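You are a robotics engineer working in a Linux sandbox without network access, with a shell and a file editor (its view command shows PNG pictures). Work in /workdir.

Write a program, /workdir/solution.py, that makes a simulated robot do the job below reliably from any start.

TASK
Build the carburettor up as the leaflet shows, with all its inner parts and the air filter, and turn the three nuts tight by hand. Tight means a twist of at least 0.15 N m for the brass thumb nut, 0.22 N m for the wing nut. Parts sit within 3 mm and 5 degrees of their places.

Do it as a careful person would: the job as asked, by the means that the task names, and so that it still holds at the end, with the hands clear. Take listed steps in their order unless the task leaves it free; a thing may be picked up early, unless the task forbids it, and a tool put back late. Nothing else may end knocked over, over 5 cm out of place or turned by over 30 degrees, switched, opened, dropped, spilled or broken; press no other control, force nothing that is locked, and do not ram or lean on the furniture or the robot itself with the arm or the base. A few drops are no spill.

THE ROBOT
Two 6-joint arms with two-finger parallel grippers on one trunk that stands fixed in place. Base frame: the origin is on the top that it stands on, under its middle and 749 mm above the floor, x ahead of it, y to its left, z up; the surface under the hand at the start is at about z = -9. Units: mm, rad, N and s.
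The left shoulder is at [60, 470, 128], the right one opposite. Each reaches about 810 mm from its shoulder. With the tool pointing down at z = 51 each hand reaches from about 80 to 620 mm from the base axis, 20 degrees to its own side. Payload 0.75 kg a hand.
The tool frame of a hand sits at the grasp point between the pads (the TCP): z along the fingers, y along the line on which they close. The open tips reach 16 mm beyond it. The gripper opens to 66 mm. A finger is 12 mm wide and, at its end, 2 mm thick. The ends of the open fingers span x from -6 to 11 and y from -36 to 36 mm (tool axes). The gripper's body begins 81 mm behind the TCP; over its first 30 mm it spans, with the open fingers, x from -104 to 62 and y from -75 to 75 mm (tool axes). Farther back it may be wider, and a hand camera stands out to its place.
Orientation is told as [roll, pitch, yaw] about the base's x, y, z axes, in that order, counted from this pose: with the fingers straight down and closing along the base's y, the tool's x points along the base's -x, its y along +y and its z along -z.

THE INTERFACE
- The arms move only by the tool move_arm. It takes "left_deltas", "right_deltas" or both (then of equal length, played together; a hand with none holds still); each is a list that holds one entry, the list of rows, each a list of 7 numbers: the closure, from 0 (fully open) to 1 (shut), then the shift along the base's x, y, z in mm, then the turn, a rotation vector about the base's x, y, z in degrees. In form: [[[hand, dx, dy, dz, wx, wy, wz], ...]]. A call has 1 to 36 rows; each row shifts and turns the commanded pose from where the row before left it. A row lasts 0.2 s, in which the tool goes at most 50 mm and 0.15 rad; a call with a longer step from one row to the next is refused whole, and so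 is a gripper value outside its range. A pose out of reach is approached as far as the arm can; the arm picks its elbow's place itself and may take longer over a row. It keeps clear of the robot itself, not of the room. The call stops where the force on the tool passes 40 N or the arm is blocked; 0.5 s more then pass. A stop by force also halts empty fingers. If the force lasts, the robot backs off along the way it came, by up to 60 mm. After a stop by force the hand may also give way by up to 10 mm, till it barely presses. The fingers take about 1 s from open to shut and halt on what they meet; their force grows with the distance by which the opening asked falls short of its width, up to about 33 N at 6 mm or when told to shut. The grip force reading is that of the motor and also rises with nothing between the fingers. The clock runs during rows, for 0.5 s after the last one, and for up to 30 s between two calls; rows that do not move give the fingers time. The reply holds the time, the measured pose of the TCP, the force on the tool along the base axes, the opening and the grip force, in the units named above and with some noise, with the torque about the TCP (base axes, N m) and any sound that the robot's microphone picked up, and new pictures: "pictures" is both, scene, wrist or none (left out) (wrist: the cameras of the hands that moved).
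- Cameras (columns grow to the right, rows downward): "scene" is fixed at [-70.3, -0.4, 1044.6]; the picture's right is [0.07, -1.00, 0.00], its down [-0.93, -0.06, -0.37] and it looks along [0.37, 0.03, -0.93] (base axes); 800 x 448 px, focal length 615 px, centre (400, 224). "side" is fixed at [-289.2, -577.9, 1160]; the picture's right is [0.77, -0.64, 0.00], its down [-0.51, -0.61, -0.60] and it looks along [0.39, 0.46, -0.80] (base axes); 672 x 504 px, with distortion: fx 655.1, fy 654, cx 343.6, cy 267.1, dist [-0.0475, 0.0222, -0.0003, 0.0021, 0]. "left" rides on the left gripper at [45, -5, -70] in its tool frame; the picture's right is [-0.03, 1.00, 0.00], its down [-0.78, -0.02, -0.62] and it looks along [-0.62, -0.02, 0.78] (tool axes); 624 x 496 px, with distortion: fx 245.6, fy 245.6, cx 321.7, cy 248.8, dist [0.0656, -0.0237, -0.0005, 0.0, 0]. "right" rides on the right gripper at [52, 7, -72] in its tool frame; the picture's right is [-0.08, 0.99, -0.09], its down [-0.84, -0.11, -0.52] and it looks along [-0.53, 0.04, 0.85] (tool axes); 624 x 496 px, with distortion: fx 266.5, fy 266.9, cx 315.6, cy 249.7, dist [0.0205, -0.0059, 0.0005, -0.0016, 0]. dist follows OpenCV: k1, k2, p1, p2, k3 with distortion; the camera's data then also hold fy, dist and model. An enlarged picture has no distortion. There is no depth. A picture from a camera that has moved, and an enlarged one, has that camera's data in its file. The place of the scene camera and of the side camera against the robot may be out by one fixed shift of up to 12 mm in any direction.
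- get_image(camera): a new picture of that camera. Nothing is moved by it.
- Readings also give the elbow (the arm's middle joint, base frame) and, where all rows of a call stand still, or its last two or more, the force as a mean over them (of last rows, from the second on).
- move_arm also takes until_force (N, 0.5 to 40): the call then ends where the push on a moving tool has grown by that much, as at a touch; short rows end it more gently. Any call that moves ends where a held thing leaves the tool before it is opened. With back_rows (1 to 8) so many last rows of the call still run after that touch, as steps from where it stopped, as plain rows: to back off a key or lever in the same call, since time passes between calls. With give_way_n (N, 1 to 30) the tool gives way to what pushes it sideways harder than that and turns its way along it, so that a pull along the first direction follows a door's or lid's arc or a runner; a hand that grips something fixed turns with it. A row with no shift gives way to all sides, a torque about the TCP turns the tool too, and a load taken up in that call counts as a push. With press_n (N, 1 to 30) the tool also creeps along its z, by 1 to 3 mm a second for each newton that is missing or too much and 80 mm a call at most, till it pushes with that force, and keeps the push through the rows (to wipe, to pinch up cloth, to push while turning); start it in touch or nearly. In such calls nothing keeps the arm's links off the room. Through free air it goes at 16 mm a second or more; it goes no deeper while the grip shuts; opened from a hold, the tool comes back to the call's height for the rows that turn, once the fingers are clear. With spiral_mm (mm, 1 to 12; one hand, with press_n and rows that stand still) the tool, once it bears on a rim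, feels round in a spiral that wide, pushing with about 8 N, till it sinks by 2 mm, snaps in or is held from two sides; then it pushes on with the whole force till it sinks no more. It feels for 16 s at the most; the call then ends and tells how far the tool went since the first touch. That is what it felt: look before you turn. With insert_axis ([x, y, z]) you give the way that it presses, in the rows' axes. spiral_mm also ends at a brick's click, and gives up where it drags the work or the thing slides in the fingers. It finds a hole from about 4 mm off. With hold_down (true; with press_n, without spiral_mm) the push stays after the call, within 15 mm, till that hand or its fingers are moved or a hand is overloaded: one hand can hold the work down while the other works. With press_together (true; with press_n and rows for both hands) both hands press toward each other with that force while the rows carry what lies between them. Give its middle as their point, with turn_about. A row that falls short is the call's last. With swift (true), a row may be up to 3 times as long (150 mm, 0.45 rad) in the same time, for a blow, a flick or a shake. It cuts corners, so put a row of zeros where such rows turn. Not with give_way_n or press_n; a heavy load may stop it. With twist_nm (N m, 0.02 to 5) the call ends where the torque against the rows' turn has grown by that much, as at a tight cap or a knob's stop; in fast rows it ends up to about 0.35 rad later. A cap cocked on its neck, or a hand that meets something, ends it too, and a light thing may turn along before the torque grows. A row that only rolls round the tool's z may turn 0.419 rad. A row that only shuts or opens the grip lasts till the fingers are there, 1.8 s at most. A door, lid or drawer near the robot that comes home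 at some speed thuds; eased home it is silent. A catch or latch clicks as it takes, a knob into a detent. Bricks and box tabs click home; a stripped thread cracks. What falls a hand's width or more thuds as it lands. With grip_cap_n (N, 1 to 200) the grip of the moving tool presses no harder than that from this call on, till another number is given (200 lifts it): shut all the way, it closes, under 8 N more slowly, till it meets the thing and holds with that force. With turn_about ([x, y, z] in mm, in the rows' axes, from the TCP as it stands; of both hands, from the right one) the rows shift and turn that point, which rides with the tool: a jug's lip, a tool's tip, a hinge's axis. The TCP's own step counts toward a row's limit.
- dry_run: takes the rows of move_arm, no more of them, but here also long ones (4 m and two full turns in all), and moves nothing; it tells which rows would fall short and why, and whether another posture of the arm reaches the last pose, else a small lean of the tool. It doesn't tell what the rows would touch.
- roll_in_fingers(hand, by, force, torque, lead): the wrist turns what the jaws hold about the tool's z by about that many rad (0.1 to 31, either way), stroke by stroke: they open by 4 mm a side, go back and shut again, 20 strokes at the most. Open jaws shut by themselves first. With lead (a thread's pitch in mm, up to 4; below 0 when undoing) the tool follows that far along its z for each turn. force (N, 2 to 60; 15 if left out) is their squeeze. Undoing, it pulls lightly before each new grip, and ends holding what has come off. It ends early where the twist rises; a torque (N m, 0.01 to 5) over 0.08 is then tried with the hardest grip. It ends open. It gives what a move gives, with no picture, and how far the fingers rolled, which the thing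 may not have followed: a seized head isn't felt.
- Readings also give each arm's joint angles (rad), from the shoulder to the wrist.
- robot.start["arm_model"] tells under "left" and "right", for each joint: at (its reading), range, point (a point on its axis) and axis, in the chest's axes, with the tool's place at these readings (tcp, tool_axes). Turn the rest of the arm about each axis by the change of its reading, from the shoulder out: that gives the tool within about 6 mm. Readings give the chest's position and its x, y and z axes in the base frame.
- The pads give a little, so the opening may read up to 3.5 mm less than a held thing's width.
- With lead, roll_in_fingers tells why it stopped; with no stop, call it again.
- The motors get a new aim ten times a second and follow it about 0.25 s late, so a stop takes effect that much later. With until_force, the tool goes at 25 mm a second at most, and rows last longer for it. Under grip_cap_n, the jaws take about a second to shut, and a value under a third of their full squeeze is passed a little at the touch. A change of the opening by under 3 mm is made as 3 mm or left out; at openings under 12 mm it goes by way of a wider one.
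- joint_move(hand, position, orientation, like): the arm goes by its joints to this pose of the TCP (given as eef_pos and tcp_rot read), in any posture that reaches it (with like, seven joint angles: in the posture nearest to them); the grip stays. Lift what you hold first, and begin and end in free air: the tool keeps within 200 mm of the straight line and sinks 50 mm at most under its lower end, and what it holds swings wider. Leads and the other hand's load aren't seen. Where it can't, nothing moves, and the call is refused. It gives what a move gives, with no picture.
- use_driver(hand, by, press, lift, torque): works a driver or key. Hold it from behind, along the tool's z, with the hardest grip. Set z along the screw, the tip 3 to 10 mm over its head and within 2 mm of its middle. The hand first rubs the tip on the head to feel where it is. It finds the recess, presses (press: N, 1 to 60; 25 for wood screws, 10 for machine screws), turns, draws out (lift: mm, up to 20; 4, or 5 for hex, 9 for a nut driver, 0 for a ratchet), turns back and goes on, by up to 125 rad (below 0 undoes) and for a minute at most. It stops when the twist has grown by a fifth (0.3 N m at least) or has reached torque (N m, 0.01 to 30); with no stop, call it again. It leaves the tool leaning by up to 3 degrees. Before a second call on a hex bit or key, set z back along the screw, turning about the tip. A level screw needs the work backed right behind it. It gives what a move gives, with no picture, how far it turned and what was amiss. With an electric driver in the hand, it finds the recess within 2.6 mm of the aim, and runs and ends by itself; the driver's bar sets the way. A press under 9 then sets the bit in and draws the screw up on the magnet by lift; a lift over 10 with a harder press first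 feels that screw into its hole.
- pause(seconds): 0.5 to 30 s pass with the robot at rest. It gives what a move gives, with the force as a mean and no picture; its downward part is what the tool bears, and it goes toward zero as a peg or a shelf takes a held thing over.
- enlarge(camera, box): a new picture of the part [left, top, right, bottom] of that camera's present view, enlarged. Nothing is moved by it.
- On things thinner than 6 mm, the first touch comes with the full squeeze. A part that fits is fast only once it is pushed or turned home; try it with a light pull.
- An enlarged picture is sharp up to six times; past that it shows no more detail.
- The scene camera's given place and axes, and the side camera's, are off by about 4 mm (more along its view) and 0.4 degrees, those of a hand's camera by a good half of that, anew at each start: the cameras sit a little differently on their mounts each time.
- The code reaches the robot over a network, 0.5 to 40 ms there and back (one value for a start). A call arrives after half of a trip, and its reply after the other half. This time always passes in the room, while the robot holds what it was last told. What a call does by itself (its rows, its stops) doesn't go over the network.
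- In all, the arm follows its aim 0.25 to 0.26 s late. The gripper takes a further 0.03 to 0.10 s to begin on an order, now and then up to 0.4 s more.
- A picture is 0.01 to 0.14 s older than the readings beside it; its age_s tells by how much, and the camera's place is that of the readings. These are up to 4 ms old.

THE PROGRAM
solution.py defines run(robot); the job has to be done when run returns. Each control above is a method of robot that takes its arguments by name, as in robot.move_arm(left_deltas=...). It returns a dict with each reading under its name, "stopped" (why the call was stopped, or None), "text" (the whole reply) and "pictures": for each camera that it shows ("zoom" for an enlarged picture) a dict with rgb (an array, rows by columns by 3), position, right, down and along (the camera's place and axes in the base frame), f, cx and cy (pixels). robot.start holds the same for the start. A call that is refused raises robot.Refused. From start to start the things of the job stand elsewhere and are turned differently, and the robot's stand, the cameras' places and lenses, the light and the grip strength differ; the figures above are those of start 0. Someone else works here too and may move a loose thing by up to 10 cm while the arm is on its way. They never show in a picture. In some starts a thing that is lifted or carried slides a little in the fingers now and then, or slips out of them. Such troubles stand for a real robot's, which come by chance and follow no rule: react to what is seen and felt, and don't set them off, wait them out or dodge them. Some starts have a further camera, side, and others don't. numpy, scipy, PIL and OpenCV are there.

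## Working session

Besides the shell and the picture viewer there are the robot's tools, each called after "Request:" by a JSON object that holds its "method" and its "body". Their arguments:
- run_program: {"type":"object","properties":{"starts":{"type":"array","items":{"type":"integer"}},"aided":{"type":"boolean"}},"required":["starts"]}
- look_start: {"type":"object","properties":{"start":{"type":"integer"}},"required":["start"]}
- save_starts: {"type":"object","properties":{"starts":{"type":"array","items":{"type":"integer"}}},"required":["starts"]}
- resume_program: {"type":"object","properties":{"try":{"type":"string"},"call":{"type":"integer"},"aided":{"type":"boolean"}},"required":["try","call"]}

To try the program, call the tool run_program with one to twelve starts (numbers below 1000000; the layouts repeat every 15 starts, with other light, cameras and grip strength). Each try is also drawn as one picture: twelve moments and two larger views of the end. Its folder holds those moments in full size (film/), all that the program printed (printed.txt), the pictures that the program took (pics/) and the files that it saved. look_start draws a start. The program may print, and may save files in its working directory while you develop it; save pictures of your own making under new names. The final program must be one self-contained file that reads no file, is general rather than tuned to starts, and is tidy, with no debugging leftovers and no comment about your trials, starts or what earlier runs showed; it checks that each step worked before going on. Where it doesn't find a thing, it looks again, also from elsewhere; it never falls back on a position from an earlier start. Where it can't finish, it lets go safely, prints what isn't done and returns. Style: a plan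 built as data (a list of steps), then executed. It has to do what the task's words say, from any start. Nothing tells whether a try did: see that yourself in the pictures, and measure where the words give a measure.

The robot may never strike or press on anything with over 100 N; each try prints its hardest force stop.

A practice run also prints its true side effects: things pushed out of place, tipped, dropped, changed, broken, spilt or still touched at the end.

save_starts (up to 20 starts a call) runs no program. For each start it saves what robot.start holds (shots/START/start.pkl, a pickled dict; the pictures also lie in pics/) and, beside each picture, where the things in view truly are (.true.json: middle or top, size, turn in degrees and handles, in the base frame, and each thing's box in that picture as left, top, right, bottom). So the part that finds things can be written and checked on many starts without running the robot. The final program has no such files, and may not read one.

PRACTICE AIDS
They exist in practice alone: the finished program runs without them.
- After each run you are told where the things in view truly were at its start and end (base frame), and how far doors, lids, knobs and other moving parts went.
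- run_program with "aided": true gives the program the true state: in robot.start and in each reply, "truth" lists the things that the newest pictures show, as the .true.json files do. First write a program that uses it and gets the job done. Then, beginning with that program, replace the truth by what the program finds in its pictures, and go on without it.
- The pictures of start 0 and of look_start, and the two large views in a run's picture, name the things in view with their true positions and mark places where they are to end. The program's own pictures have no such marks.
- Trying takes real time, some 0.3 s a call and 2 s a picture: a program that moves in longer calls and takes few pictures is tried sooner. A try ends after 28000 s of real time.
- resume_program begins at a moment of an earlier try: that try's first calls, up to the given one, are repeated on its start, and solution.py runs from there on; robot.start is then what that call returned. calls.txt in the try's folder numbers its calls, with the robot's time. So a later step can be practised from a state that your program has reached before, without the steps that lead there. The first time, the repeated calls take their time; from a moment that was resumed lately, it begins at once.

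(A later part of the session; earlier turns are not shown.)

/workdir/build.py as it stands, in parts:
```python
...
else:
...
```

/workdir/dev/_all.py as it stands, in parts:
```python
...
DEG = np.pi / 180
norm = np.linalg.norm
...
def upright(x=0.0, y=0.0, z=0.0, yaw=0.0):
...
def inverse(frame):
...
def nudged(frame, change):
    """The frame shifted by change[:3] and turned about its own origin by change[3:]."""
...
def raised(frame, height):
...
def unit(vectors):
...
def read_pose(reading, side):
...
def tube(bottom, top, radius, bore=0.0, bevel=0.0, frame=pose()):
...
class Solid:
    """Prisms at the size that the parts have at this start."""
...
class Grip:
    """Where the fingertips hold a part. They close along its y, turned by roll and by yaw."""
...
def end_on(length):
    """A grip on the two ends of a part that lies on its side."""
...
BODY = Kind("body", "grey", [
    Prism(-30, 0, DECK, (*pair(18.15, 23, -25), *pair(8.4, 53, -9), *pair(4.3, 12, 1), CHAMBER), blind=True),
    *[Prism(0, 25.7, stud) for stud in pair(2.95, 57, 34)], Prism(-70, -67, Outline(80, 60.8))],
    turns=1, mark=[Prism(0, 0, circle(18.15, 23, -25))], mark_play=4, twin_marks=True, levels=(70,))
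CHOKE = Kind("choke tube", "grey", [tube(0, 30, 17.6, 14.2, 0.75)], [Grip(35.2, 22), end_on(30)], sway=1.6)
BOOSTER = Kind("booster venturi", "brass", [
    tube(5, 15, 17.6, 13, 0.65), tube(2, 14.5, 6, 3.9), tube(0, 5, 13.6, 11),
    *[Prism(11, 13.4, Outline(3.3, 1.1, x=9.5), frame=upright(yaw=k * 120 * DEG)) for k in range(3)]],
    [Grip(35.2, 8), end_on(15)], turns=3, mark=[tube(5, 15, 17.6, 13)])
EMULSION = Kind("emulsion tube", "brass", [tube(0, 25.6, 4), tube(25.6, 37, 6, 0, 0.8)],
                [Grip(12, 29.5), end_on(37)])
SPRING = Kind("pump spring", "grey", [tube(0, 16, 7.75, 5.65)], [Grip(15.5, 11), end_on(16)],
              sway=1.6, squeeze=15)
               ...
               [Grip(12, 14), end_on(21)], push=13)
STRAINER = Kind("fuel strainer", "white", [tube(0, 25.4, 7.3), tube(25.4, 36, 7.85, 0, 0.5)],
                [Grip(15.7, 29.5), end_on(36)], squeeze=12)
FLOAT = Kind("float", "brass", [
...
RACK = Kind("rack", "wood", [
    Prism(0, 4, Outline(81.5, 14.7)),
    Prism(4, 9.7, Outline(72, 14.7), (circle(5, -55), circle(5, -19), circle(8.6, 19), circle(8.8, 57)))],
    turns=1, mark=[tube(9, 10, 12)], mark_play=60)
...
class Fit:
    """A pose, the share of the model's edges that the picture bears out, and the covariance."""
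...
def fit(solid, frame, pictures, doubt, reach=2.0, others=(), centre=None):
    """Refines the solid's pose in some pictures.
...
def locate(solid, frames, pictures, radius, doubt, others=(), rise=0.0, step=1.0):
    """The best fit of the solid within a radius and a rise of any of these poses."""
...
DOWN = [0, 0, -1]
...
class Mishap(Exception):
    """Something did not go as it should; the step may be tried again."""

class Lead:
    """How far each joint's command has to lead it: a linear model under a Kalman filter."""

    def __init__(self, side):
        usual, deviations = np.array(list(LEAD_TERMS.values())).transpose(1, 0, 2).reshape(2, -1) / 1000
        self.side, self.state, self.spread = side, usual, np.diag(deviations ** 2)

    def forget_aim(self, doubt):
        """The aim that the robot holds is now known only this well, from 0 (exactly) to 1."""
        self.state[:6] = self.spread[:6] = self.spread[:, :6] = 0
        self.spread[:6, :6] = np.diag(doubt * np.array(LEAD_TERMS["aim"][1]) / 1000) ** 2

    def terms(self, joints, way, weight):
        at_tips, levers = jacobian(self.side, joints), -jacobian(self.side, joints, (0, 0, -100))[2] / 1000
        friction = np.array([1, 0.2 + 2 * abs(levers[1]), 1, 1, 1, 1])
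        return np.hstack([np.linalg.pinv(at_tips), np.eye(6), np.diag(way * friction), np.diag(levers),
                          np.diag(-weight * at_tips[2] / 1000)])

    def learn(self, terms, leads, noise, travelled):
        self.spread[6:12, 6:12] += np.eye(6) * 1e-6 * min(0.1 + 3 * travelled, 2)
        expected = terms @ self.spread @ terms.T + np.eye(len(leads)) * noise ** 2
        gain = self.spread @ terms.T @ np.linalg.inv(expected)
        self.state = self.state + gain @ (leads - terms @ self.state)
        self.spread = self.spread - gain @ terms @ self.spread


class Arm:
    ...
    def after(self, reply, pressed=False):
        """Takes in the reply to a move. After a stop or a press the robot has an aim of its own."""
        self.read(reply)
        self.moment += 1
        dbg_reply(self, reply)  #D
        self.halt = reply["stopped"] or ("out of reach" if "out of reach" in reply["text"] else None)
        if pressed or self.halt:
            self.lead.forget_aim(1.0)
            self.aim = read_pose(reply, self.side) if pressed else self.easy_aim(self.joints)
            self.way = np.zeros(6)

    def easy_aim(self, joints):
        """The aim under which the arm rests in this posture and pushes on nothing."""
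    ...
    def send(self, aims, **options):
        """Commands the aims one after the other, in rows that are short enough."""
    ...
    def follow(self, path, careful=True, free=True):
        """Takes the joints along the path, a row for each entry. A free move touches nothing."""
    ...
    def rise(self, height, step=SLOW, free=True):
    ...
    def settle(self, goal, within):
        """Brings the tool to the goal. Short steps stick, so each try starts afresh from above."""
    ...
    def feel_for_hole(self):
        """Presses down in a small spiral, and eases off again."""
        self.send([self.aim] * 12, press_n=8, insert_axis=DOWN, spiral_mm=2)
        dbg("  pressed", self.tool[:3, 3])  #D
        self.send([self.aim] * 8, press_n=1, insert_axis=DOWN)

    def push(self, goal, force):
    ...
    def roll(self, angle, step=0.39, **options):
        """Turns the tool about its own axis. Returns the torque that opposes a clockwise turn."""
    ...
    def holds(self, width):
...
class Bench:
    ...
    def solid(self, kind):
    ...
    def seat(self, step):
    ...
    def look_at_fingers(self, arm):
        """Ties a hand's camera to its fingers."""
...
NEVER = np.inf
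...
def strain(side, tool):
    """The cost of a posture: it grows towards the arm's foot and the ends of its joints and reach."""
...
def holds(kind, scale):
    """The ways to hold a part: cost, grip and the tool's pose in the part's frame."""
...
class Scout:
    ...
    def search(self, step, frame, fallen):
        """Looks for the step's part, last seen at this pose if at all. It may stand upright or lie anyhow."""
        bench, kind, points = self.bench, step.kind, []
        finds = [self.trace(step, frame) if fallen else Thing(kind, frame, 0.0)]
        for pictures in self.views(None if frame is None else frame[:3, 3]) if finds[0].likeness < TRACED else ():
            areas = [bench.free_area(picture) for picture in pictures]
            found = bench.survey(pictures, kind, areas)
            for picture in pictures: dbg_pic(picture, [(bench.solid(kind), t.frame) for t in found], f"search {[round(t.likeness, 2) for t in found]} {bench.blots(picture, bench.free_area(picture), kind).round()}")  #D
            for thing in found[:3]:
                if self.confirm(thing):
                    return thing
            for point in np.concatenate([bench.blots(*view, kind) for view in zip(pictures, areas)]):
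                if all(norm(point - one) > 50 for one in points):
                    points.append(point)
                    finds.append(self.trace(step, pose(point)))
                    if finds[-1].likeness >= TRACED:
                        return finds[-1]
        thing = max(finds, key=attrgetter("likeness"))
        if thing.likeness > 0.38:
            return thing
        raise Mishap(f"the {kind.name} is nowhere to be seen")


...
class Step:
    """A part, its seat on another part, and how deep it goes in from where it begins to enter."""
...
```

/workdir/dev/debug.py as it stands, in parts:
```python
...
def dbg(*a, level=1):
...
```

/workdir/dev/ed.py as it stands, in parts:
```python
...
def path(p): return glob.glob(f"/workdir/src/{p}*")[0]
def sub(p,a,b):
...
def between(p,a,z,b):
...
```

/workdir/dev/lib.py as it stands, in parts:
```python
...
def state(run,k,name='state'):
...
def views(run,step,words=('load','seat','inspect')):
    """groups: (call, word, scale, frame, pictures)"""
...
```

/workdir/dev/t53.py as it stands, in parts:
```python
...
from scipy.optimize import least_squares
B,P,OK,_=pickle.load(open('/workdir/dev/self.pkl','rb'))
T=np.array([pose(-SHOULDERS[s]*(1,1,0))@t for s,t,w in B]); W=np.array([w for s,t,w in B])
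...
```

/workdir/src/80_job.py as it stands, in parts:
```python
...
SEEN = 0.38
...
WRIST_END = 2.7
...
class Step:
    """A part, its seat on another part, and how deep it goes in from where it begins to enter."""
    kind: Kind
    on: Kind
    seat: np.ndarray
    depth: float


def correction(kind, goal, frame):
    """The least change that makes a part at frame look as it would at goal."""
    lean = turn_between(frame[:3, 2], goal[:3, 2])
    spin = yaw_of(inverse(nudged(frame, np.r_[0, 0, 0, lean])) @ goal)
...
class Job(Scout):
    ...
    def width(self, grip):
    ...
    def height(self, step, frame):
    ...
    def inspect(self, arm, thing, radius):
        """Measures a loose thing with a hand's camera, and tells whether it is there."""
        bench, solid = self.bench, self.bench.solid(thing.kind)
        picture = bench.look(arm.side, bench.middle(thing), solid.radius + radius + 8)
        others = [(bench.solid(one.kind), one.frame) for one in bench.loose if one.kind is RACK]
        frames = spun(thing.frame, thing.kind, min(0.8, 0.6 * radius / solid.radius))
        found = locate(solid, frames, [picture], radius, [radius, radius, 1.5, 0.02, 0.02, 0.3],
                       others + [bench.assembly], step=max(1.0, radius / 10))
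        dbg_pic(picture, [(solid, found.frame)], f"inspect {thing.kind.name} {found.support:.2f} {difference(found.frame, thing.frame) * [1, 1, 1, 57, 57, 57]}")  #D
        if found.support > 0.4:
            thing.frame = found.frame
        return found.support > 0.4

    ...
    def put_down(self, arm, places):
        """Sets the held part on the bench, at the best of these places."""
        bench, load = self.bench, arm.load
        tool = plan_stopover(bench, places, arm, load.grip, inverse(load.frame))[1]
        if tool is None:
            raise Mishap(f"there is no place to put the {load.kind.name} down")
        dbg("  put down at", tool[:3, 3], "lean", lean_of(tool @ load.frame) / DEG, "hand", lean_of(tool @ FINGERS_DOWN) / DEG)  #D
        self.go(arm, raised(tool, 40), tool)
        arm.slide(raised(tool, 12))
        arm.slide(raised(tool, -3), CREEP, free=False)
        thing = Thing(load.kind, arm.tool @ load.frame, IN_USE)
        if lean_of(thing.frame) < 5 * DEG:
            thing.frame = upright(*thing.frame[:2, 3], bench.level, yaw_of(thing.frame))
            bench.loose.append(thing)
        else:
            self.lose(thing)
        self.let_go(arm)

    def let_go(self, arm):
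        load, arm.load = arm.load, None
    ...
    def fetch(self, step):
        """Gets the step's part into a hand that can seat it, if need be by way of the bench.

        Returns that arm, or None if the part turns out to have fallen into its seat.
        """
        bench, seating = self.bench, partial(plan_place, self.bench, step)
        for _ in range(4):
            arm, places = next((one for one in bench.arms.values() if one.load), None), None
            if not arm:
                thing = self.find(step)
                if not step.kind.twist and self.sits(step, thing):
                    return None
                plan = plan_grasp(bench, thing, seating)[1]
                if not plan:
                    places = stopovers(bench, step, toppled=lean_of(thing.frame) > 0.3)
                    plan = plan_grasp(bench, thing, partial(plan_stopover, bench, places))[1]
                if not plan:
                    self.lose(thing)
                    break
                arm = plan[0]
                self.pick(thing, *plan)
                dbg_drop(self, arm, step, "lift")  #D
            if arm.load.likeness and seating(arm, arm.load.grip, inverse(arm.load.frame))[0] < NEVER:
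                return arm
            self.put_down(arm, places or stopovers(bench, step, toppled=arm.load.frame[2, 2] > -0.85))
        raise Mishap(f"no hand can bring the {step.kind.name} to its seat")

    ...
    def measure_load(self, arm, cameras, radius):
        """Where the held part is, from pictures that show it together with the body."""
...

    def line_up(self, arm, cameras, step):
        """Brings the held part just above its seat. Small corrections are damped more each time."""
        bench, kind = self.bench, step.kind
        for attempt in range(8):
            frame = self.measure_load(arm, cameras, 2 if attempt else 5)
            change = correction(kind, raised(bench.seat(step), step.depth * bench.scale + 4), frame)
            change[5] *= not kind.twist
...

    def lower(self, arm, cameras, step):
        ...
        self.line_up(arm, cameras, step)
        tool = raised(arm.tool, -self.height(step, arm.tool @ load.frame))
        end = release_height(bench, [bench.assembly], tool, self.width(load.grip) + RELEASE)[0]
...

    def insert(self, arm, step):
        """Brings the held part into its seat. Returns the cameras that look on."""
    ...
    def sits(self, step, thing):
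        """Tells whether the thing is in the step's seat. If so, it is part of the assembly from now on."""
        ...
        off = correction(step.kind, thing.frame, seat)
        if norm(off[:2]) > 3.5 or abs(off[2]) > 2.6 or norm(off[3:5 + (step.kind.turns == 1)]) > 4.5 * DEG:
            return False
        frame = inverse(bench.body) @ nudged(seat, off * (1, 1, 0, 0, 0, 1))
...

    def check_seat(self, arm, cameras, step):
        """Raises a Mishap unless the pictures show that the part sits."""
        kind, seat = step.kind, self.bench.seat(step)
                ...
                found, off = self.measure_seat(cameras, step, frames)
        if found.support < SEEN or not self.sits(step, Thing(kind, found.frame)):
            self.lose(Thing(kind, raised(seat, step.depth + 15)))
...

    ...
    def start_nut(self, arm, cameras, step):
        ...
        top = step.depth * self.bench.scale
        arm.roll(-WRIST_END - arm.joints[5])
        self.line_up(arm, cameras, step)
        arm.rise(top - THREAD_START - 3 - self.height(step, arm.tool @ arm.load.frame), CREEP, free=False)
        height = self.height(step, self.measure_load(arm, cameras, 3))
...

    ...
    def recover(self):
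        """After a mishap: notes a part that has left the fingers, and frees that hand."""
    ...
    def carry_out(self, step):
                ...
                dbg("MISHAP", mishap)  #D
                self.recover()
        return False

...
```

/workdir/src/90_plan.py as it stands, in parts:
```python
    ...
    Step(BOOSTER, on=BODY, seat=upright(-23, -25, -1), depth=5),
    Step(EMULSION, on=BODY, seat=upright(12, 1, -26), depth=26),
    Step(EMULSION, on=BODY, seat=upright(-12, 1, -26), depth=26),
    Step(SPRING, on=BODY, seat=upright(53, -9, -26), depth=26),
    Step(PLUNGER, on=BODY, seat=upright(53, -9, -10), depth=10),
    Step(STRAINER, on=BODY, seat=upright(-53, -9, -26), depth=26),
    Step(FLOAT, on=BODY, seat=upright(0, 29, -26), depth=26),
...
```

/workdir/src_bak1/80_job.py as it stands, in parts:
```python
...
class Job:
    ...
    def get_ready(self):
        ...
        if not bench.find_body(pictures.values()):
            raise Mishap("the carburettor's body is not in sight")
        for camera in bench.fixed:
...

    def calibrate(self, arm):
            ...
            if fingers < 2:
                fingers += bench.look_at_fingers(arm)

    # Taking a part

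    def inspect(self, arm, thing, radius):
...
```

```bash
cd /workdir && cp -r src src_bak4 && cat > /tmp/e1.py <<'E'
import sys; sys.path.insert(0,'/workdir/dev'); from ed import *
sub('25','[tube(0, 16, 7.75, 5.65)]','[tube(0, 16, 7.5, 6.05)]')
sub('50','self.aim = read_pose(reply, self.side) if pressed else self.easy_aim(self.joints)','self.aim = self.easy_aim(self.joints) if self.halt else read_pose(reply, self.side)')
sub('50','''        self.send([self.aim] * 8, press_n=1, insert_axis=DOWN)
''','''        if not self.halt:
            self.send([self.aim] * 8, press_n=1, insert_axis=DOWN)
''')
sub('50','''class Lead:''','''class Missing(Mishap):
    """A thing is not to be found, from any side."""


class Lead:''')
sub('75','raise Mishap(f"the {kind.name} is nowhere to be seen")','raise Missing(f"the {kind.name} is nowhere to be seen")')
sub('75','''raise Mishap("the carburettor's body is not in sight")''','''raise Missing("the carburettor's body is not in sight")''')
sub('75','''                        fingers += bench.look_at_fingers(arm)
''','''                        fingers += bench.look_at_fingers(arm)
        if not any(one.camera == arm.side for one in bench.calibration.sightings):
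            raise Mishap(f"the {arm.side} hand's camera does not see the body")
''')
sub('80','''    """A part, its seat on another part, and how deep it goes in from where it begins to enter."""
    kind: Kind
    on: Kind
    seat: np.ndarray
    depth: float
''','''    """A part, its seat on another part, and how deep it goes in from where it begins to enter.

    A sunk part drops out of sight into a narrow well.
    """
    kind: Kind
    on: Kind
    seat: np.ndarray
    depth: float
    sunk: bool = False
''')
sub('90','seat=upright(53, -9, -26), depth=26)','seat=upright(53, -9, -26), depth=26, sunk=True)')
sub('80','''        found = locate(solid, frames, [picture], radius, [radius, radius, 1.5, 0.02, 0.02, 0.3],
''','''        lean = max(0.02, 0.6 / solid.radius)
        found = locate(solid, frames, [picture], radius, [radius, radius, 1.5, lean, lean, 0.3],
''')
between('80','    def line_up(','        tool = raised(arm.tool, -self.height(step','''    def line_up(self, arm, cameras, step, aside):
        """Brings the held part just above its seat. Small corrections are damped more each time."""
        bench, kind = self.bench, step.kind
        for attempt in range(8):
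            frame = self.measure_load(arm, cameras, 2 if attempt else 5)
            change = correction(kind, upright(*aside, step.depth * bench.scale + 4) @ bench.seat(step), frame)
            change[5] *= not kind.twist
            dbg("  line up", change * [1, 1, 1, 57, 57, 57], "support", arm.load.likeness, "aside", aside)  #D
            off = norm(change[:2]) + abs(change[5]) * bench.solid(kind).radius / kind.turns ** 2
            error = max(off, abs(change[2]) / 5, 15 * norm(change[3:5]))
            gain = 1 if error > 2 else 1 / (1 + 0.4 * attempt)
            if gain * error < 0.3:
                break
            tool = nudged(frame, gain * change) @ inverse(arm.load.frame)
            if norm(change[3:]) > 0.1 and strain(arm.side, tool) == NEVER:
                raise Mishap(f"the {kind.name} has turned in the fingers")
            arm.settle(tool, 0.25)

    def lower(self, arm, cameras, step):
        """Lowers the part into its seat as far as the fingers can follow. Tells whether it went in."""
        bench, load, kind = self.bench, arm.load, step.kind
        depth = step.depth * bench.scale
''')
sub('80','''            for _ in range(4):
                if (self.start_nut if step.kind.twist else self.lower)(arm, cameras, step):
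                    return cameras
''','''            aside = np.zeros(2)
            for _ in range(4):
                if step.kind.twist:
                    arm.roll(-WRIST_END - arm.joints[5])
                self.line_up(arm, cameras, step, aside)
                if (self.start_nut if step.kind.twist else self.lower)(arm, cameras, step):
                    return cameras
                # A part that has caught on a rim leans towards the hole.
                lean = (arm.tool @ load.frame)[:2, 2]
                aside += 0.5 * unit(lean) * (norm(lean) > 0.05 and step.seat[2, 3] < 0)
''')
sub('80','''        arm.roll(-WRIST_END - arm.joints[5])
        self.line_up(arm, cameras, step)
        arm.rise(top''','''        arm.rise(top''')
sub('80','''        if norm(off[:2]) > 3.5 or abs(off[2]) > 2.6 or norm(off[3:5 + (step.kind.turns == 1)]) > 4.5 * DEG:
''','''        most = (3.5, 12, 15 * DEG) if step.sunk else (3.5, 2.6, 4.5 * DEG)
        if np.greater((norm(off[:2]), abs(off[2]), norm(off[3:5 + (step.kind.turns == 1)])), most).any():
''')
sub('80','''    def check_seat(self, arm, cameras, step):
        """Raises a Mishap unless the pictures show that the part sits."""''','''    def check_seat(self, arm, cameras, step, guided):
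        """Raises a Mishap unless the part is seen to sit, or was guided into a well and has sunk."""''')
sub('80','''        if found.support < SEEN or not self.sits''','''        if step.sunk and guided and found.support < 0.6:
            found = Fit(seat, 1.0)
        if found.support < SEEN or not self.sits''')
sub('80','''                    self.let_go(arm)
                    self.check_seat(arm, cameras, step)
''','''                    guided = arm.holds(self.width(arm.load.grip))
                    self.let_go(arm)
                    self.check_seat(arm, cameras, step, guided)
''')
sub('80','''                self.recover()
        return False''','''                if isinstance(mishap, Missing):
                    break
                self.recover()
        return False''')
E
python /tmp/e1.py; sed -i 's/Job.check_seat = lambda self, arm, cameras, step: \(.*\) else _check(self, arm, cameras, step)/Job.check_seat = lambda self, arm, cameras, step, guided: \1 else _check(self, arm, cameras, step, guided)/' dev/debug.py; cat dev/ed.py; sed -n '/def line_up/,/def measure_seat/p' src/80_job.py
```

```text
import glob
def path(p): return glob.glob(f"/workdir/src/{p}*")[0]
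def sub(p,a,b):
    p=path(p); s=open(p).read(); assert s.count(a)==1,(p,a,s.count(a)); open(p,"w").write(s.replace(a,b))
def between(p,a,z,b):
    p=path(p); s=open(p).read(); assert s.count(a)==1,(p,a,s.count(a)); i=s.index(a); j=s.index(z,i+len(a)) if z else len(s); open(p,"w").write(s[:i]+b+s[j:])
    def line_up(self, arm, cameras, step, aside):
        """Brings the held part just above its seat. Small corrections are damped more each time."""
        bench, kind = self.bench, step.kind
        for attempt in range(8):
            frame = self.measure_load(arm, cameras, 2 if attempt else 5)
            change = correction(kind, upright(*aside, step.depth * bench.scale + 4) @ bench.seat(step), frame)
            change[5] *= not kind.twist
            dbg("  line up", change * [1, 1, 1, 57, 57, 57], "support", arm.load.likeness, "aside", aside)  #D
            off = norm(change[:2]) + abs(change[5]) * bench.solid(kind).radius / kind.turns ** 2
            error = max(off, abs(change[2]) / 5, 15 * norm(change[3:5]))
            gain = 1 if error > 2 else 1 / (1 + 0.4 * attempt)
            if gain * error < 0.3:
                break
            tool = nudged(frame, gain * change) @ inverse(arm.load.frame)
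            if norm(change[3:]) > 0.1 and strain(arm.side, tool) == NEVER:
                raise Mishap(f"the {kind.name} has turned in the fingers")
            arm.settle(tool, 0.25)

    def lower(self, arm, cameras, step):
        """Lowers the part into its seat as far as the fingers can follow. Tells whether it went in."""
        bench, load, kind = self.bench, arm.load, step.kind
        depth = step.depth * bench.scale
        tool = raised(arm.tool, -self.height(step, arm.tool @ load.frame))
        end = release_height(bench, [bench.assembly], tool, self.width(load.grip) + RELEASE)[0]
        enough = min(max(end + 3, depth - 5 if end > 6 else 0), depth - 2.3)
        for height in sorted({max(end, depth - 8), end}, reverse=True):
            left = arm.slide(raised(tool, height), CREEP, free=False)
            dbg("  down to", height, "left", left * [1, 1, 1, 57, 57, 57])  #D
            if left[2] < -4:
                break
        height = self.height(step, self.measure_load(arm, cameras, 4))
        dbg("  height", height, "enough", enough, load.likeness)  #D
        if height > enough and kind.squeeze == FIRM:
            if kind.push and height < depth - 1:
                arm.push(raised(arm.tool, -height), kind.push)
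            else:
                arm.feel_for_hole()
            height = self.height(step, self.measure_load(arm, cameras, 4))
            dbg("  height after press", height, load.likeness, correction(kind, arm.tool @ load.frame, bench.seat(step)) * [1, 1, 1, 57, 57, 57])  #D
        if height > enough:
            arm.rise(depth + 6 - height, CREEP, free=False)
        return height <= enough

    def insert(self, arm, step):
        """Brings the held part into its seat. Returns the cameras that look on."""
        bench, load = self.bench, arm.load
        seat = plan_place(bench, step, arm, load.grip, inverse(load.frame))[1]
        tool, depth = seat @ inverse(load.frame), step.depth * bench.scale
        tools = all_ways(tool, 8 if step.kind.twist else 1) + [raised(tool, depth + 40)]
        self.go(arm, raised(tool, depth + 35), *tools)
        cameras = self.post_watcher(arm, raised(seat, depth)[:3, 3], tools)
        try:
            arm.slide(raised(tool, depth + 16))
            dbg_drop(self, arm, step, "seat")  #D
            aside = np.zeros(2)
            for _ in range(4):
                if step.kind.twist:
                    arm.roll(-WRIST_END - arm.joints[5])
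                self.line_up(arm, cameras, step, aside)
                if (self.start_nut if step.kind.twist else self.lower)(arm, cameras, step):
                    return cameras
                # A part that has caught on a rim leans towards the hole.
                lean = (arm.tool @ load.frame)[:2, 2]
                aside += 0.5 * unit(lean) * (norm(lean) > 0.05 and step.seat[2, 3] < 0)
        except Mishap:
            if self.still_holds(arm):
                raise
            print(f"The {step.kind.name} has slipped out over its seat.")
            return cameras
        load.likeness = 0
        raise Mishap(f"the {step.kind.name} does not go in")

    def measure_seat(self, cameras, step, frames):
```

```bash
cd /workdir && cat > /tmp/e2.py <<'E'
import sys; sys.path.insert(0,'/workdir/dev'); from ed import *
sub('80','''                # A part that has caught on a rim leans towards the hole.
                lean = (arm.tool @ load.frame)[:2, 2]
                aside += 0.5 * unit(lean) * (norm(lean) > 0.05 and step.seat[2, 3] < 0)
''','''                # Caught on the rim of a hole, a part leans towards the hole.
                lean = (arm.tool @ load.frame)[:2, 2]
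                if step.seat[2, 3] < 0 and norm(lean) > 0.05:
                    aside += 0.5 * unit(lean)
''')
E
python /tmp/e2.py; cat > dev/tune.py <<'E'
import sys; sys.path.insert(0,'/workdir/dev')
from lib import *
M={
'choke':((0,1),[30,17.6,14.2,.75],lambda H,R,r,b:[tube(0,H,R,r,b)]),
'nut':((12,13),[5.4,6.8,3.3,18.3,9.85,0.01,0.01],lambda h,r0,r,H,R,b,b0:[tube(0,h,r0,r,b0*(b0>.1)),tube(h,H,R,r,b*(b>.1))]),
'booster':((2,3),[5,15,17.6,13,.65,2,14.5,6,3.9,13.6,11],lambda h,H,R,r,b,z0,z1,R1,r1,R2,r2:[tube(h,H,R,r,b),tube(z0,z1,R1,r1),tube(0,h,R2,r2),*BOOSTER.prisms[3:]]),
'emulsion':((4,5),[25.6,4,37,6,.8],lambda h,r,H,R,b:[tube(0,h,r),tube(h,H,R,0,b)]),
'plunger':((7,),[9.1,7.6,.65,12,21,6,.65],lambda h,R,b,z,H,r,b2:[tube(0,h,R,0,b),tube(z,H,r,0,b2)]),
'strainer':((8,),[25.4,7.3,36,7.85,.5],lambda h,r,H,R,b:[tube(0,h,r),tube(h,H,R,0,b)]),
'lid':((15,),[5,44,6.2,62,16.9,18.9,1.5,3.8],lambda h,r0,h1,R,H,r1,b,r:[tube(0,h,r0),tube(h,h1,R),tube(h1,H,r1,0,b),tube(H,H,r)]),
'filter':((14,),[3.3,59.5,45.5,33.7,59.4,47.4,38],lambda h,R,r,h1,R1,r1,H:[tube(0,h,R,r),tube(h,h1,R1,r1),tube(h1,H,R,r)]),
}
for name in sys.argv[1:]:
    steps,x,model=M[name]; cases=[]
    for i,f in enumerate(sorted(glob.glob(f'runs/02[238]*/state{steps[-1]+1}.pkl'))):
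        run=f.split('/')[1]; k=steps[i%len(steps)]; b=state(run,k)
        rack=[(b.solid(one.kind), one.frame) for one in b.loose if one.kind is RACK]
        V=views(run,k)
        for c,w,sc,fr,P in [v for v in V if v[1]=='inspect'][-1:]+[v for v in V if v[1]=='load'][:1]: cases.append((w,sc,fr,P,rack if w=='inspect' else [b.assembly]))
    def score(x):
        out={'inspect':[],'load':[]}
        for w,sc,fr,P,o in cases: out[w].append(fit(Solid(model(*x),sc),fr,P,[3,3,1.5,.03,.03,.1],.7,o).support)
        return np.array([np.mean(v) for v in out.values()])
    x=np.array(x,float); s=score(x); print(name,len(cases),x,s.round(3).tolist(),flush=True)
    for d in .4,.2:
        for i in range(len(x)):
            for sg in 1,-1:
                moved_=False
                while True:
                    y=x.copy(); y[i]+=sg*d
                    if y[i]<0: break
                    t=score(y)
                    if t@[1,2]<s@[1,2]+.004: break
                    x,s,moved_=y,t,True
                if moved_: break
        print('   ',x,s.round(3).tolist(),flush=True)
E
(python dev/tune.py choke nut emulsion lid > /tmp/t1.log 2>&1 &) ; (python dev/tune.py booster plunger strainer filter > /tmp/t2.log 2>&1 &); ./build.py 0 15; sleep 420; cat /tmp/t1.log /tmp/t2.log
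```

```text
2488 lines
choke 32 [30.   17.6  14.2   0.75] [0.679, 0.649]
    [30.4  17.6  14.2   0.75] [0.683, 0.661]
    [30.4  17.8  14.2   0.75] [0.702, 0.681]
nut 18 [ 5.4   6.8   3.3  18.3   9.85  0.01  0.01] [0.646, 0.595]
    [ 5.4   6.8   3.3  18.3   9.85  0.01  0.41] [0.643, 0.603]
    [ 5.4   6.8   3.3  18.5   9.85  0.01  0.21] [0.643, 0.618]
emulsion 32 [25.6  4.  37.   6.   0.8] [0.848, 0.687]
    [24.8  4.  36.2  6.   0.8] [0.854, 0.732]
    [24.8  4.  36.2  6.   0.8] [0.854, 0.732]
lid 18 [ 5.  44.   6.2 62.  16.9 18.9  1.5  3.8] [0.854, 0.692]
    [ 5.4 44.   6.2 62.  16.9 18.9  1.5  3.8] [0.854, 0.697]
    [ 5.4 44.   6.2 62.  16.9 18.9  1.5  3.8] [0.854, 0.697]
booster 32 [ 5.   15.   17.6  13.    0.65  2.   14.5   6.    3.9  13.6  11.  ] [0.756, 0.655]
    [ 5.   15.   17.6  13.    0.65  1.6  14.9   6.    3.9  12.8  11.4 ] [0.78, 0.696]
    [ 5.   15.2  17.6  13.    0.65  1.6  14.9   6.    3.9  12.8  11.6 ] [0.785, 0.702]
plunger 26 [ 9.1   7.6   0.65 12.   21.    6.    0.65] [0.895, 0.739]
    [ 9.1   7.6   0.65 12.   21.    6.    0.65] [0.895, 0.739]
    [ 8.9   7.6   0.65 12.   21.    6.    0.65] [0.896, 0.741]
strainer 26 [25.4   7.3  36.    7.85  0.5 ] [0.745, 0.588]
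    [24.6   7.3  35.6   7.85  0.1 ] [0.763, 0.644]
    [25.    7.5  35.6   7.85  0.1 ] [0.789, 0.655]
filter 18 [ 3.3 59.5 45.5 33.7 59.4 47.4 38. ] [0.718, 0.658]
    [ 3.7 59.5 45.5 33.7 59.4 47.4 38. ] [0.706, 0.667]
    [ 3.5 59.3 45.5 33.5 59.2 47.2 37.8] [0.723, 0.687]
```

```bash
cd /workdir && cat > /tmp/e3.py <<'E'
import sys; sys.path.insert(0,'/workdir/dev'); from ed import *
sub('25','[tube(0, 30, 17.6, 14.2, 0.75)]','[tube(0, 30.3, 17.75, 14.2, 0.75)]')
sub('25','tube(5, 15, 17.6, 13, 0.65), tube(2, 14.5, 6, 3.9), tube(0, 5, 13.6, 11),','tube(5, 15.2, 17.6, 13, 0.65), tube(1.6, 14.9, 6, 3.9), tube(0, 5, 12.9, 11.5),')
sub('25','''[tube(0, 25.6, 4), tube(25.6, 37, 6, 0, 0.8)],
                [Grip(12, 29.5), end_on(37)])''','''[tube(0, 24.9, 4), tube(24.9, 36.3, 6, 0, 0.8)],
                [Grip(12, 29), end_on(36.3)])''')
sub('25','''[tube(0, 25.4, 7.3), tube(25.4, 36, 7.85, 0, 0.5)],
                [Grip(15.7, 29.5), end_on(36)]''','''[tube(0, 25, 7.5), tube(25, 35.6, 7.85)],
                [Grip(15.7, 29), end_on(35.6)]''')
sub('90','''    Step(EMULSION, on=BODY, seat=upright(12, 1, -26), depth=26),
    Step(EMULSION, on=BODY, seat=upright(-12, 1, -26), depth=26),''','''    Step(EMULSION, on=BODY, seat=upright(12, 1, -25.3), depth=25.3),
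    Step(EMULSION, on=BODY, seat=upright(-12, 1, -25.3), depth=25.3),''')
sub('90','seat=upright(-53, -9, -26), depth=26)','seat=upright(-53, -9, -25.6), depth=25.6)')
E
python /tmp/e3.py; ./build.py 0 15
```

```text
2488 lines
```

Request:
{"method": "run_program", "body": {"starts": [135,137,138,139,141,146,147,148], "aided": true}}

```text
start 135: the program ran to its end; ended at 1436 s after 839 calls; force stops 0; side effects: cb nut was dropped, not set down; picture: runs/029_start135/film.png
truly, at the start (base frame, mm): brass emulsion tube middle [250.0, 320.0, 13.0], turned -96.0 degrees; brass emulsion tube middle [246.0, 284.0, 13.0], turned -96.0 degrees; pump spring middle [242.0, 246.0, 3.0], turned -96.0 degrees; pump plunger middle [238.0, 209.0, 5.0], turned -96.0 degrees; fuel strainer middle [256.0, 412.0, 9.0], turned -95.0 degrees; grey choke tube middle [326.0, 205.0, 6.0], turned -94.0 degrees; grey choke tube middle [323.0, 267.0, 6.0], turned -100.0 degrees; booster venturi middle [333.0, 342.0, -2.0], turned -91.0 degrees; booster venturi middle [368.0, 430.0, -2.0], turned -94.0 degrees; brass float middle [421.0, 176.0, 6.0], turned -69.0 degrees; green gasket middle [228.0, -121.0, 2.0], turned -96.0 degrees; top cover middle [166.0, -316.0, 28.0], turned -118.0 degrees; filter element middle [445.0, 308.0, 10.0], turned -109.0 degrees; filter lid middle [409.0, -123.0, -1.0], turned -79.0 degrees; brass thumb nut middle [423.0, -258.0, 0.0], turned -90.0 degrees; brass thumb nut middle [378.0, -329.0, 0.0], turned -124.0 degrees
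truly, at the end (base frame, mm): 
Trouble: the choke tube is not where it was.
Trouble: the thumb nut is not in the fingers as it was.
Trouble: the thumb nut is not where it was.
Trouble: the left arm did not get there (stopped in row 7 (left hand): the held thing left the tool; the commanded pose is now the measured one).
Not done: thumb nut, filter element, filter lid, wing nut.

start 137: the program ran to its end; ended at 1594 s after 993 calls; force stops 0; side effects: none; picture: runs/029_start137/film.png
truly, at the start (base frame, mm): brass emulsion tube middle [220.0, 359.0, 14.0], turned -100.0 degrees; brass emulsion tube middle [214.0, 325.0, 14.0], turned -100.0 degrees; pump spring middle [207.0, 289.0, 4.0], turned -100.0 degrees; pump plunger middle [200.0, 253.0, 7.0], turned -100.0 degrees; fuel strainer middle [221.0, 472.0, 10.0], turned -136.0 degrees; grey choke tube middle [254.0, 222.0, 7.0], turned -98.0 degrees; grey choke tube middle [286.0, 272.0, 7.0], turned -90.0 degrees; booster venturi middle [310.0, 343.0, 0.0], turned -85.0 degrees; booster venturi middle [308.0, 435.0, 0.0], turned -104.0 degrees; brass float middle [383.0, 182.0, 8.0], turned -88.0 degrees; green gasket middle [163.0, -77.0, 4.0], turned -100.0 degrees; top cover middle [82.0, -254.0, 29.0], turned -91.0 degrees; filter element middle [411.0, 329.0, 11.0], turned -96.0 degrees; filter lid middle [337.0, -78.0, 1.0], turned -118.0 degrees; brass thumb nut middle [211.0, -233.0, 2.0], turned -85.0 degrees; brass thumb nut middle [394.0, -224.0, 2.0], turned -80.0 degrees
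truly, at the end (base frame, mm): brass emulsion tube middle [229.0, 111.0, 55.0], turned -99.0 degrees; brass emulsion tube middle [225.0, 88.0, 55.0], turned -55.0 degrees; pump spring middle [208.0, 51.0, 45.0], turned -138.0 degrees; pump plunger middle [208.0, 51.0, 62.0], turned -129.0 degrees; fuel strainer middle [227.0, 152.0, 54.0], turned 110.0 degrees; grey choke tube middle [206.0, 126.0, 51.0], turned -50.0 degrees; grey choke tube middle [198.0, 82.0, 51.0], turned -32.0 degrees; booster venturi middle [206.0, 126.0, 68.0], turned -99.0 degrees; booster venturi middle [198.0, 83.0, 68.0], turned 140.0 degrees; brass float middle [254.0, 96.0, 52.0], turned -101.0 degrees; green gasket middle [226.0, 100.0, 63.0], turned -100.0 degrees; top cover middle [208.0, 104.0, 100.0], turned -101.0 degrees; filter element middle [201.0, 105.0, 98.0], turned -122.0 degrees; filter lid middle [202.0, 106.0, 121.0], turned -121.0 degrees; brass thumb nut middle [268.0, 148.0, 84.0], turned -45.0 degrees; brass thumb nut middle [248.0, 40.0, 84.0], turned -7.0 degrees
Trouble: the booster venturi is not where it was.

start 138: the program ran to its end; ended at 1568 s after 952 calls; force stops 0; side effects: none; picture: runs/029_start138/film.png
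truly, at the start (base frame, mm): brass emulsion tube middle [201.0, 261.0, 20.0], turned -84.0 degrees; brass emulsion tube middle [204.0, 227.0, 20.0], turned -84.0 degrees; pump spring middle [208.0, 191.0, 10.0], turned -101.0 degrees; pump plunger middle [213.0, 155.0, 12.0], turned -84.0 degrees; fuel strainer middle [149.0, 222.0, 16.0], turned -109.0 degrees; grey choke tube middle [183.0, 60.0, 13.0], turned -77.0 degrees; grey choke tube middle [288.0, 159.0, 13.0], turned -99.0 degrees; booster venturi middle [134.0, 282.0, 6.0], turned -62.0 degrees; booster venturi middle [312.0, 319.0, 6.0], turned -57.0 degrees; brass float middle [369.0, 57.0, 13.0], turned -91.0 degrees; green gasket middle [273.0, -172.0, 10.0], turned -84.0 degrees; top cover middle [225.0, -381.0, 35.0], turned -100.0 degrees; filter element middle [446.0, 262.0, 17.0], turned -94.0 degrees; filter lid middle [461.0, -137.0, 7.0], turned -113.0 degrees; brass thumb nut middle [343.0, -318.0, 8.0], turned -87.0 degrees; brass thumb nut middle [475.0, -304.0, 8.0], turned -64.0 degrees
truly, at the end (base frame, mm): brass emulsion tube middle [281.0, 27.0, 60.0], turned -84.0 degrees; brass emulsion tube middle [284.0, 4.0, 60.0], turned -23.0 degrees; pump spring middle [279.0, -35.0, 50.0], turned -146.0 degrees; pump plunger middle [279.0, -36.0, 68.0], turned -127.0 degrees; fuel strainer middle [268.0, 64.0, 59.0], turned -72.0 degrees; grey choke tube middle [261.0, -9.0, 57.0], turned -54.0 degrees; grey choke tube middle [255.0, 34.0, 57.0], turned -81.0 degrees; booster venturi middle [261.0, -9.0, 73.0], turned 36.0 degrees; booster venturi middle [255.0, 34.0, 73.0], turned -84.0 degrees; brass float middle [309.0, 18.0, 57.0], turned -83.0 degrees; green gasket middle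 [281.0, 15.0, 68.0], turned -84.0 degrees; top cover middle [264.0, 13.0, 105.0], turned -83.0 degrees; filter element middle [258.0, 12.0, 103.0], turned -151.0 degrees; filter lid middle [259.0, 12.0, 125.0], turned -79.0 degrees; brass thumb nut middle [320.0, -35.0, 89.0], turned 111.0 degrees; brass thumb nut middle [308.0, 73.0, 89.0], turned -139.0 degrees

start 139: the program ran to its end; ended at 2132 s after 1271 calls; force stops 0; side effects: none; picture: runs/029_start139/film.png
truly, at the start (base frame, mm): brass emulsion tube middle [245.0, 323.0, 21.0], turned -95.0 degrees; brass emulsion tube middle [242.0, 289.0, 21.0], turned -95.0 degrees; pump spring middle [239.0, 252.0, 11.0], turned -95.0 degrees; pump plunger middle [237.0, 216.0, 13.0], turned -95.0 degrees; fuel strainer middle [146.0, 337.0, 16.0], turned -116.0 degrees; grey choke tube middle [298.0, 217.0, 14.0], turned -82.0 degrees; grey choke tube middle [172.0, 246.0, 14.0], turned -132.0 degrees; booster venturi middle [306.0, 342.0, 6.0], turned -81.0 degrees; booster venturi middle [419.0, 412.0, 6.0], turned -89.0 degrees; brass float middle [376.0, 162.0, 14.0], turned -79.0 degrees; green gasket middle [140.0, -95.0, 6.0], turned -102.0 degrees; top cover middle [212.0, -324.0, 36.0], turned -91.0 degrees; filter element middle [418.0, 310.0, 17.0], turned -90.0 degrees; filter lid middle [418.0, -15.0, 7.0], turned -106.0 degrees; brass thumb nut middle [318.0, -151.0, 8.0], turned -134.0 degrees; brass thumb nut middle [457.0, -186.0, 8.0], turned -79.0 degrees
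truly, at the end (base frame, mm): brass emulsion tube middle [279.0, 78.0, 61.0], turned -33.0 degrees; brass emulsion tube middle [277.0, 54.0, 61.0], turned -169.0 degrees; pump spring middle [265.0, 16.0, 51.0], turned -80.0 degrees; pump plunger middle [264.0, 16.0, 69.0], turned -78.0 degrees; fuel strainer middle [272.0, 117.0, 61.0], turned -164.0 degrees; grey choke tube middle [252.0, 46.0, 58.0], turned -19.0 degrees; grey choke tube middle [256.0, 90.0, 58.0], turned -79.0 degrees; booster venturi middle [252.0, 46.0, 74.0], turned -93.0 degrees; booster venturi middle [255.0, 89.0, 74.0], turned -95.0 degrees; brass float middle [304.0, 65.0, 58.0], turned -95.0 degrees; green gasket middle [278.0, 67.0, 69.0], turned -94.0 degrees; top cover middle [259.0, 67.0, 106.0], turned -94.0 degrees; filter element middle [253.0, 67.0, 104.0], turned -136.0 degrees; filter lid middle [253.0, 67.0, 127.0], turned -110.0 degrees; brass thumb nut middle [305.0, 9.0, 90.0], turned -62.0 degrees; brass thumb nut middle [314.0, 118.0, 90.0], turned 22.0 degrees
Trouble: the gasket is not seen in its seat.
Trouble: the gasket is not seen in its seat.
The gasket has slipped out over its seat.

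start 141: the program ran to its end; ended at 1742 s after 1071 calls; force stops 0; side effects: none; picture: runs/029_start141/film.png
truly, at the start (base frame, mm): brass emulsion tube middle [246.0, 312.0, 13.0], turned -94.0 degrees; brass emulsion tube middle [244.0, 279.0, 13.0], turned -94.0 degrees; pump spring middle [242.0, 243.0, 4.0], turned -94.0 degrees; pump plunger middle [240.0, 208.0, 6.0], turned -94.0 degrees; fuel strainer middle [203.0, 340.0, 9.0], turned -106.0 degrees; grey choke tube middle [297.0, 194.0, 6.0], turned -110.0 degrees; grey choke tube middle [424.0, 127.0, 6.0], turned -106.0 degrees; booster venturi middle [308.0, 328.0, -1.0], turned -69.0 degrees; booster venturi middle [341.0, 393.0, -1.0], turned -84.0 degrees; brass float middle [367.0, 202.0, 7.0], turned -102.0 degrees; green gasket middle [241.0, -126.0, 4.0], turned -94.0 degrees; top cover middle [182.0, -286.0, 28.0], turned -86.0 degrees; filter element middle [449.0, 338.0, 10.0], turned -123.0 degrees; filter lid middle [388.0, -100.0, 0.0], turned -90.0 degrees; brass thumb nut middle [296.0, -262.0, 1.0], turned -86.0 degrees; brass thumb nut middle [328.0, -331.0, 1.0], turned -110.0 degrees
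truly, at the end (base frame, mm): brass emulsion tube middle [284.0, 69.0, 53.0], turned -33.0 degrees; brass emulsion tube middle [283.0, 46.0, 53.0], turned -4.0 degrees; pump spring middle [271.0, 8.0, 43.0], turned -81.0 degrees; pump plunger middle [271.0, 9.0, 61.0], turned -79.0 degrees; fuel strainer middle [278.0, 107.0, 52.0], turned 162.0 degrees; grey choke tube middle [257.0, 37.0, 49.0], turned -169.0 degrees; grey choke tube middle [260.0, 80.0, 49.0], turned -52.0 degrees; booster venturi middle [261.0, 81.0, 66.0], turned -94.0 degrees; booster venturi middle [258.0, 38.0, 66.0], turned 146.0 degrees; brass float middle [310.0, 55.0, 50.0], turned -94.0 degrees; green gasket middle [282.0, 57.0, 60.0], turned -94.0 degrees; top cover middle [265.0, 58.0, 97.0], turned -94.0 degrees; filter element middle [259.0, 59.0, 95.0], turned 173.0 degrees; filter lid middle [259.0, 58.0, 117.0], turned -63.0 degrees; brass thumb nut middle [311.0, 2.0, 81.0], turned 3.0 degrees; brass thumb nut middle [318.0, 108.0, 81.0], turned 29.0 degrees

start 146: the program ran to its end; ended at 1681 s after 986 calls; force stops 0; side effects: none; picture: runs/029_start146/film.png
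truly, at the start (base frame, mm): brass emulsion tube middle [193.0, 238.0, 15.0], turned -84.0 degrees; brass emulsion tube middle [196.0, 204.0, 15.0], turned -84.0 degrees; pump spring middle [200.0, 167.0, 5.0], turned -84.0 degrees; pump plunger middle [204.0, 130.0, 7.0], turned -84.0 degrees; fuel strainer middle [93.0, 240.0, 11.0], turned -52.0 degrees; grey choke tube middle [401.0, 11.0, 8.0], turned -75.0 degrees; grey choke tube middle [251.0, 164.0, 8.0], turned -80.0 degrees; booster venturi middle [274.0, 243.0, 1.0], turned -79.0 degrees; booster venturi middle [229.0, 315.0, 1.0], turned -94.0 degrees; brass float middle [365.0, 111.0, 8.0], turned -96.0 degrees; green gasket middle [263.0, -196.0, 5.0], turned -84.0 degrees; top cover middle [247.0, -377.0, 30.0], turned -118.0 degrees; filter element middle [387.0, 259.0, 12.0], turned -92.0 degrees; filter lid middle [444.0, -144.0, 2.0], turned -80.0 degrees; brass thumb nut middle [415.0, -251.0, 2.0], turned -65.0 degrees; brass thumb nut middle [420.0, -333.0, 2.0], turned -52.0 degrees
truly, at the end (base frame, mm): brass emulsion tube middle [272.0, 3.0, 56.0], turned 110.0 degrees; brass emulsion tube middle [275.0, -20.0, 56.0], turned -165.0 degrees; pump spring middle [270.0, -61.0, 46.0], turned -90.0 degrees; pump plunger middle [270.0, -61.0, 64.0], turned -113.0 degrees; fuel strainer middle [258.0, 42.0, 56.0], turned -45.0 degrees; grey choke tube middle [251.0, -33.0, 53.0], turned -49.0 degrees; grey choke tube middle [246.0, 11.0, 53.0], turned -44.0 degrees; booster venturi middle [246.0, 10.0, 70.0], turned 155.0 degrees; booster venturi middle [250.0, -34.0, 70.0], turned -78.0 degrees; brass float middle [300.0, -5.0, 53.0], turned -83.0 degrees; green gasket middle [273.0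, -8.0, 64.0], turned -84.0 degrees; top cover middle [254.0, -11.0, 102.0], turned -84.0 degrees; filter element middle [248.0, -13.0, 100.0], turned -153.0 degrees; filter lid middle [248.0, -12.0, 123.0], turned -28.0 degrees; brass thumb nut middle [300.0, 50.0, 86.0], turned -75.0 degrees; brass thumb nut middle [312.0, -60.0, 86.0], turned -126.0 degrees
Trouble: the emulsion tube does not go in.
Trouble: the emulsion tube is not where it was.

start 147: the program ran to its end; ended at 1633 s after 973 calls; force stops 0; side effects: none; picture: runs/029_start147/film.png
truly, at the start (base frame, mm): brass emulsion tube middle [240.0, 294.0, 15.0], turned -96.0 degrees; brass emulsion tube middle [236.0, 260.0, 15.0], turned -96.0 degrees; pump spring middle [232.0, 225.0, 5.0], turned -96.0 degrees; pump plunger middle [228.0, 189.0, 8.0], turned -96.0 degrees; fuel strainer middle [240.0, 377.0, 11.0], turned -76.0 degrees; grey choke tube middle [317.0, 162.0, 8.0], turned -96.0 degrees; grey choke tube middle [287.0, 223.0, 8.0], turned -95.0 degrees; booster venturi middle [186.0, 346.0, 1.0], turned -111.0 degrees; booster venturi middle [311.0, 305.0, 1.0], turned -86.0 degrees; brass float middle [439.0, 72.0, 9.0], turned -99.0 degrees; green gasket middle [214.0, -144.0, 6.0], turned -96.0 degrees; top cover middle [179.0, -308.0, 30.0], turned -81.0 degrees; filter element middle [403.0, 278.0, 12.0], turned -93.0 degrees; filter lid middle [352.0, -134.0, 2.0], turned -93.0 degrees; brass thumb nut middle [374.0, -232.0, 3.0], turned -108.0 degrees; brass thumb nut middle [474.0, -201.0, 3.0], turned -69.0 degrees
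truly, at the end (base frame, mm): brass emulsion tube middle [266.0, 48.0, 55.0], turned -83.0 degrees; brass emulsion tube middle [264.0, 25.0, 55.0], turned -21.0 degrees; pump spring middle [251.0, -12.0, 45.0], turned -137.0 degrees; pump plunger middle [250.0, -12.0, 63.0], turned -141.0 degrees; fuel strainer middle [262.0, 88.0, 55.0], turned 157.0 degrees; grey choke tube middle [243.0, 61.0, 52.0], turned -102.0 degrees; grey choke tube middle [238.0, 18.0, 52.0], turned -142.0 degrees; booster venturi middle [238.0, 18.0, 68.0], turned 143.0 degrees; booster venturi middle [243.0, 61.0, 68.0], turned -98.0 degrees; brass float middle [292.0, 35.0, 52.0], turned -97.0 degrees; green gasket middle [264.0, 37.0, 63.0], turned -96.0 degrees; top cover middle [247.0, 39.0, 100.0], turned -96.0 degrees; filter element middle [241.0, 40.0, 98.0], turned 152.0 degrees; filter lid middle [240.0, 40.0, 120.0], turned -51.0 degrees; brass thumb nut middle [290.0, -20.0, 84.0], turned -6.0 degrees; brass thumb nut middle [302.0, 87.0, 84.0], turned 31.0 degrees
Trouble: the filter element is not where it was.
Trouble: the left arm did not get there (stopped in row 7 (left hand): the held thing left the tool; the commanded pose is now the measured one).

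start 148: the program ran to its end; ended at 960 s after 571 calls; force stops 0; side effects: none; picture: runs/029_start148/film.png
truly, at the start (base frame, mm): brass emulsion tube middle [240.0, 201.0, 18.0], turned -92.0 degrees; brass emulsion tube middle [238.0, 166.0, 18.0], turned -92.0 degrees; pump spring middle [237.0, 129.0, 8.0], turned -92.0 degrees; pump plunger middle [235.0, 92.0, 10.0], turned -92.0 degrees; fuel strainer middle [289.0, 322.0, 14.0], turned -107.0 degrees; grey choke tube middle [398.0, -16.0, 11.0], turned -82.0 degrees; grey choke tube middle [320.0, 136.0, 11.0], turned -91.0 degrees; booster venturi middle [181.0, 221.0, 3.0], turned -63.0 degrees; booster venturi middle [314.0, 267.0, 3.0], turned -119.0 degrees; brass float middle [424.0, 69.0, 11.0], turned -123.0 degrees; green gasket middle [245.0, -239.0, 8.0], turned -92.0 degrees; top cover middle [247.0, -410.0, 33.0], turned -98.0 degrees; filter element middle [419.0, 197.0, 15.0], turned -98.0 degrees; filter lid middle [426.0, -153.0, 4.0], turned -93.0 degrees; brass thumb nut middle [369.0, -353.0, 5.0], turned -111.0 degrees; brass thumb nut middle [435.0, -305.0, 5.0], turned -64.0 degrees
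truly, at the end (base frame, mm): brass emulsion tube middle [284.0, -44.0, 59.0], turned 118.0 degrees; brass emulsion tube middle [283.0, -67.0, 59.0], turned 11.0 degrees; pump spring middle [272.0, -107.0, 49.0], turned -143.0 degrees; pump plunger middle [272.0, -107.0, 67.0], turned -58.0 degrees; fuel strainer middle [276.0, -3.0, 58.0], turned -166.0 degrees; grey choke tube middle [259.0, -32.0, 56.0], turned -133.0 degrees; grey choke tube middle [257.0, -77.0, 56.0], turned -63.0 degrees; booster venturi middle [257.0, -77.0, 73.0], turned 146.0 degrees; booster venturi middle [258.0, -32.0, 73.0], turned -93.0 degrees; brass float middle [105.0, 1.0, 9.0], turned -92.0 degrees; green gasket middle [245.0, -239.0, 8.0], turned -92.0 degrees; top cover middle [247.0, -410.0, 33.0], turned -98.0 degrees; filter element middle [419.0, 197.0, 15.0], turned -98.0 degrees; filter lid middle [426.0, -153.0, 4.0], turned -93.0 degrees; brass thumb nut middle [369.0, -353.0, 5.0], turned -111.0 degrees; brass thumb nut middle [435.0, -305.0, 5.0], turned -64.0 degrees
Trouble: the pump plunger is not seen in its seat.
Trouble: the float is not where it was.
Trouble: the float is not in the fingers as it was.
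Trouble: the left arm did not get there (stopped in row 3 (left hand): the held thing left the tool; the commanded pose is now the measured one).
Not done: float, gasket, top cover, thumb nut, thumb nut, filter element, filter lid, wing nut.
```

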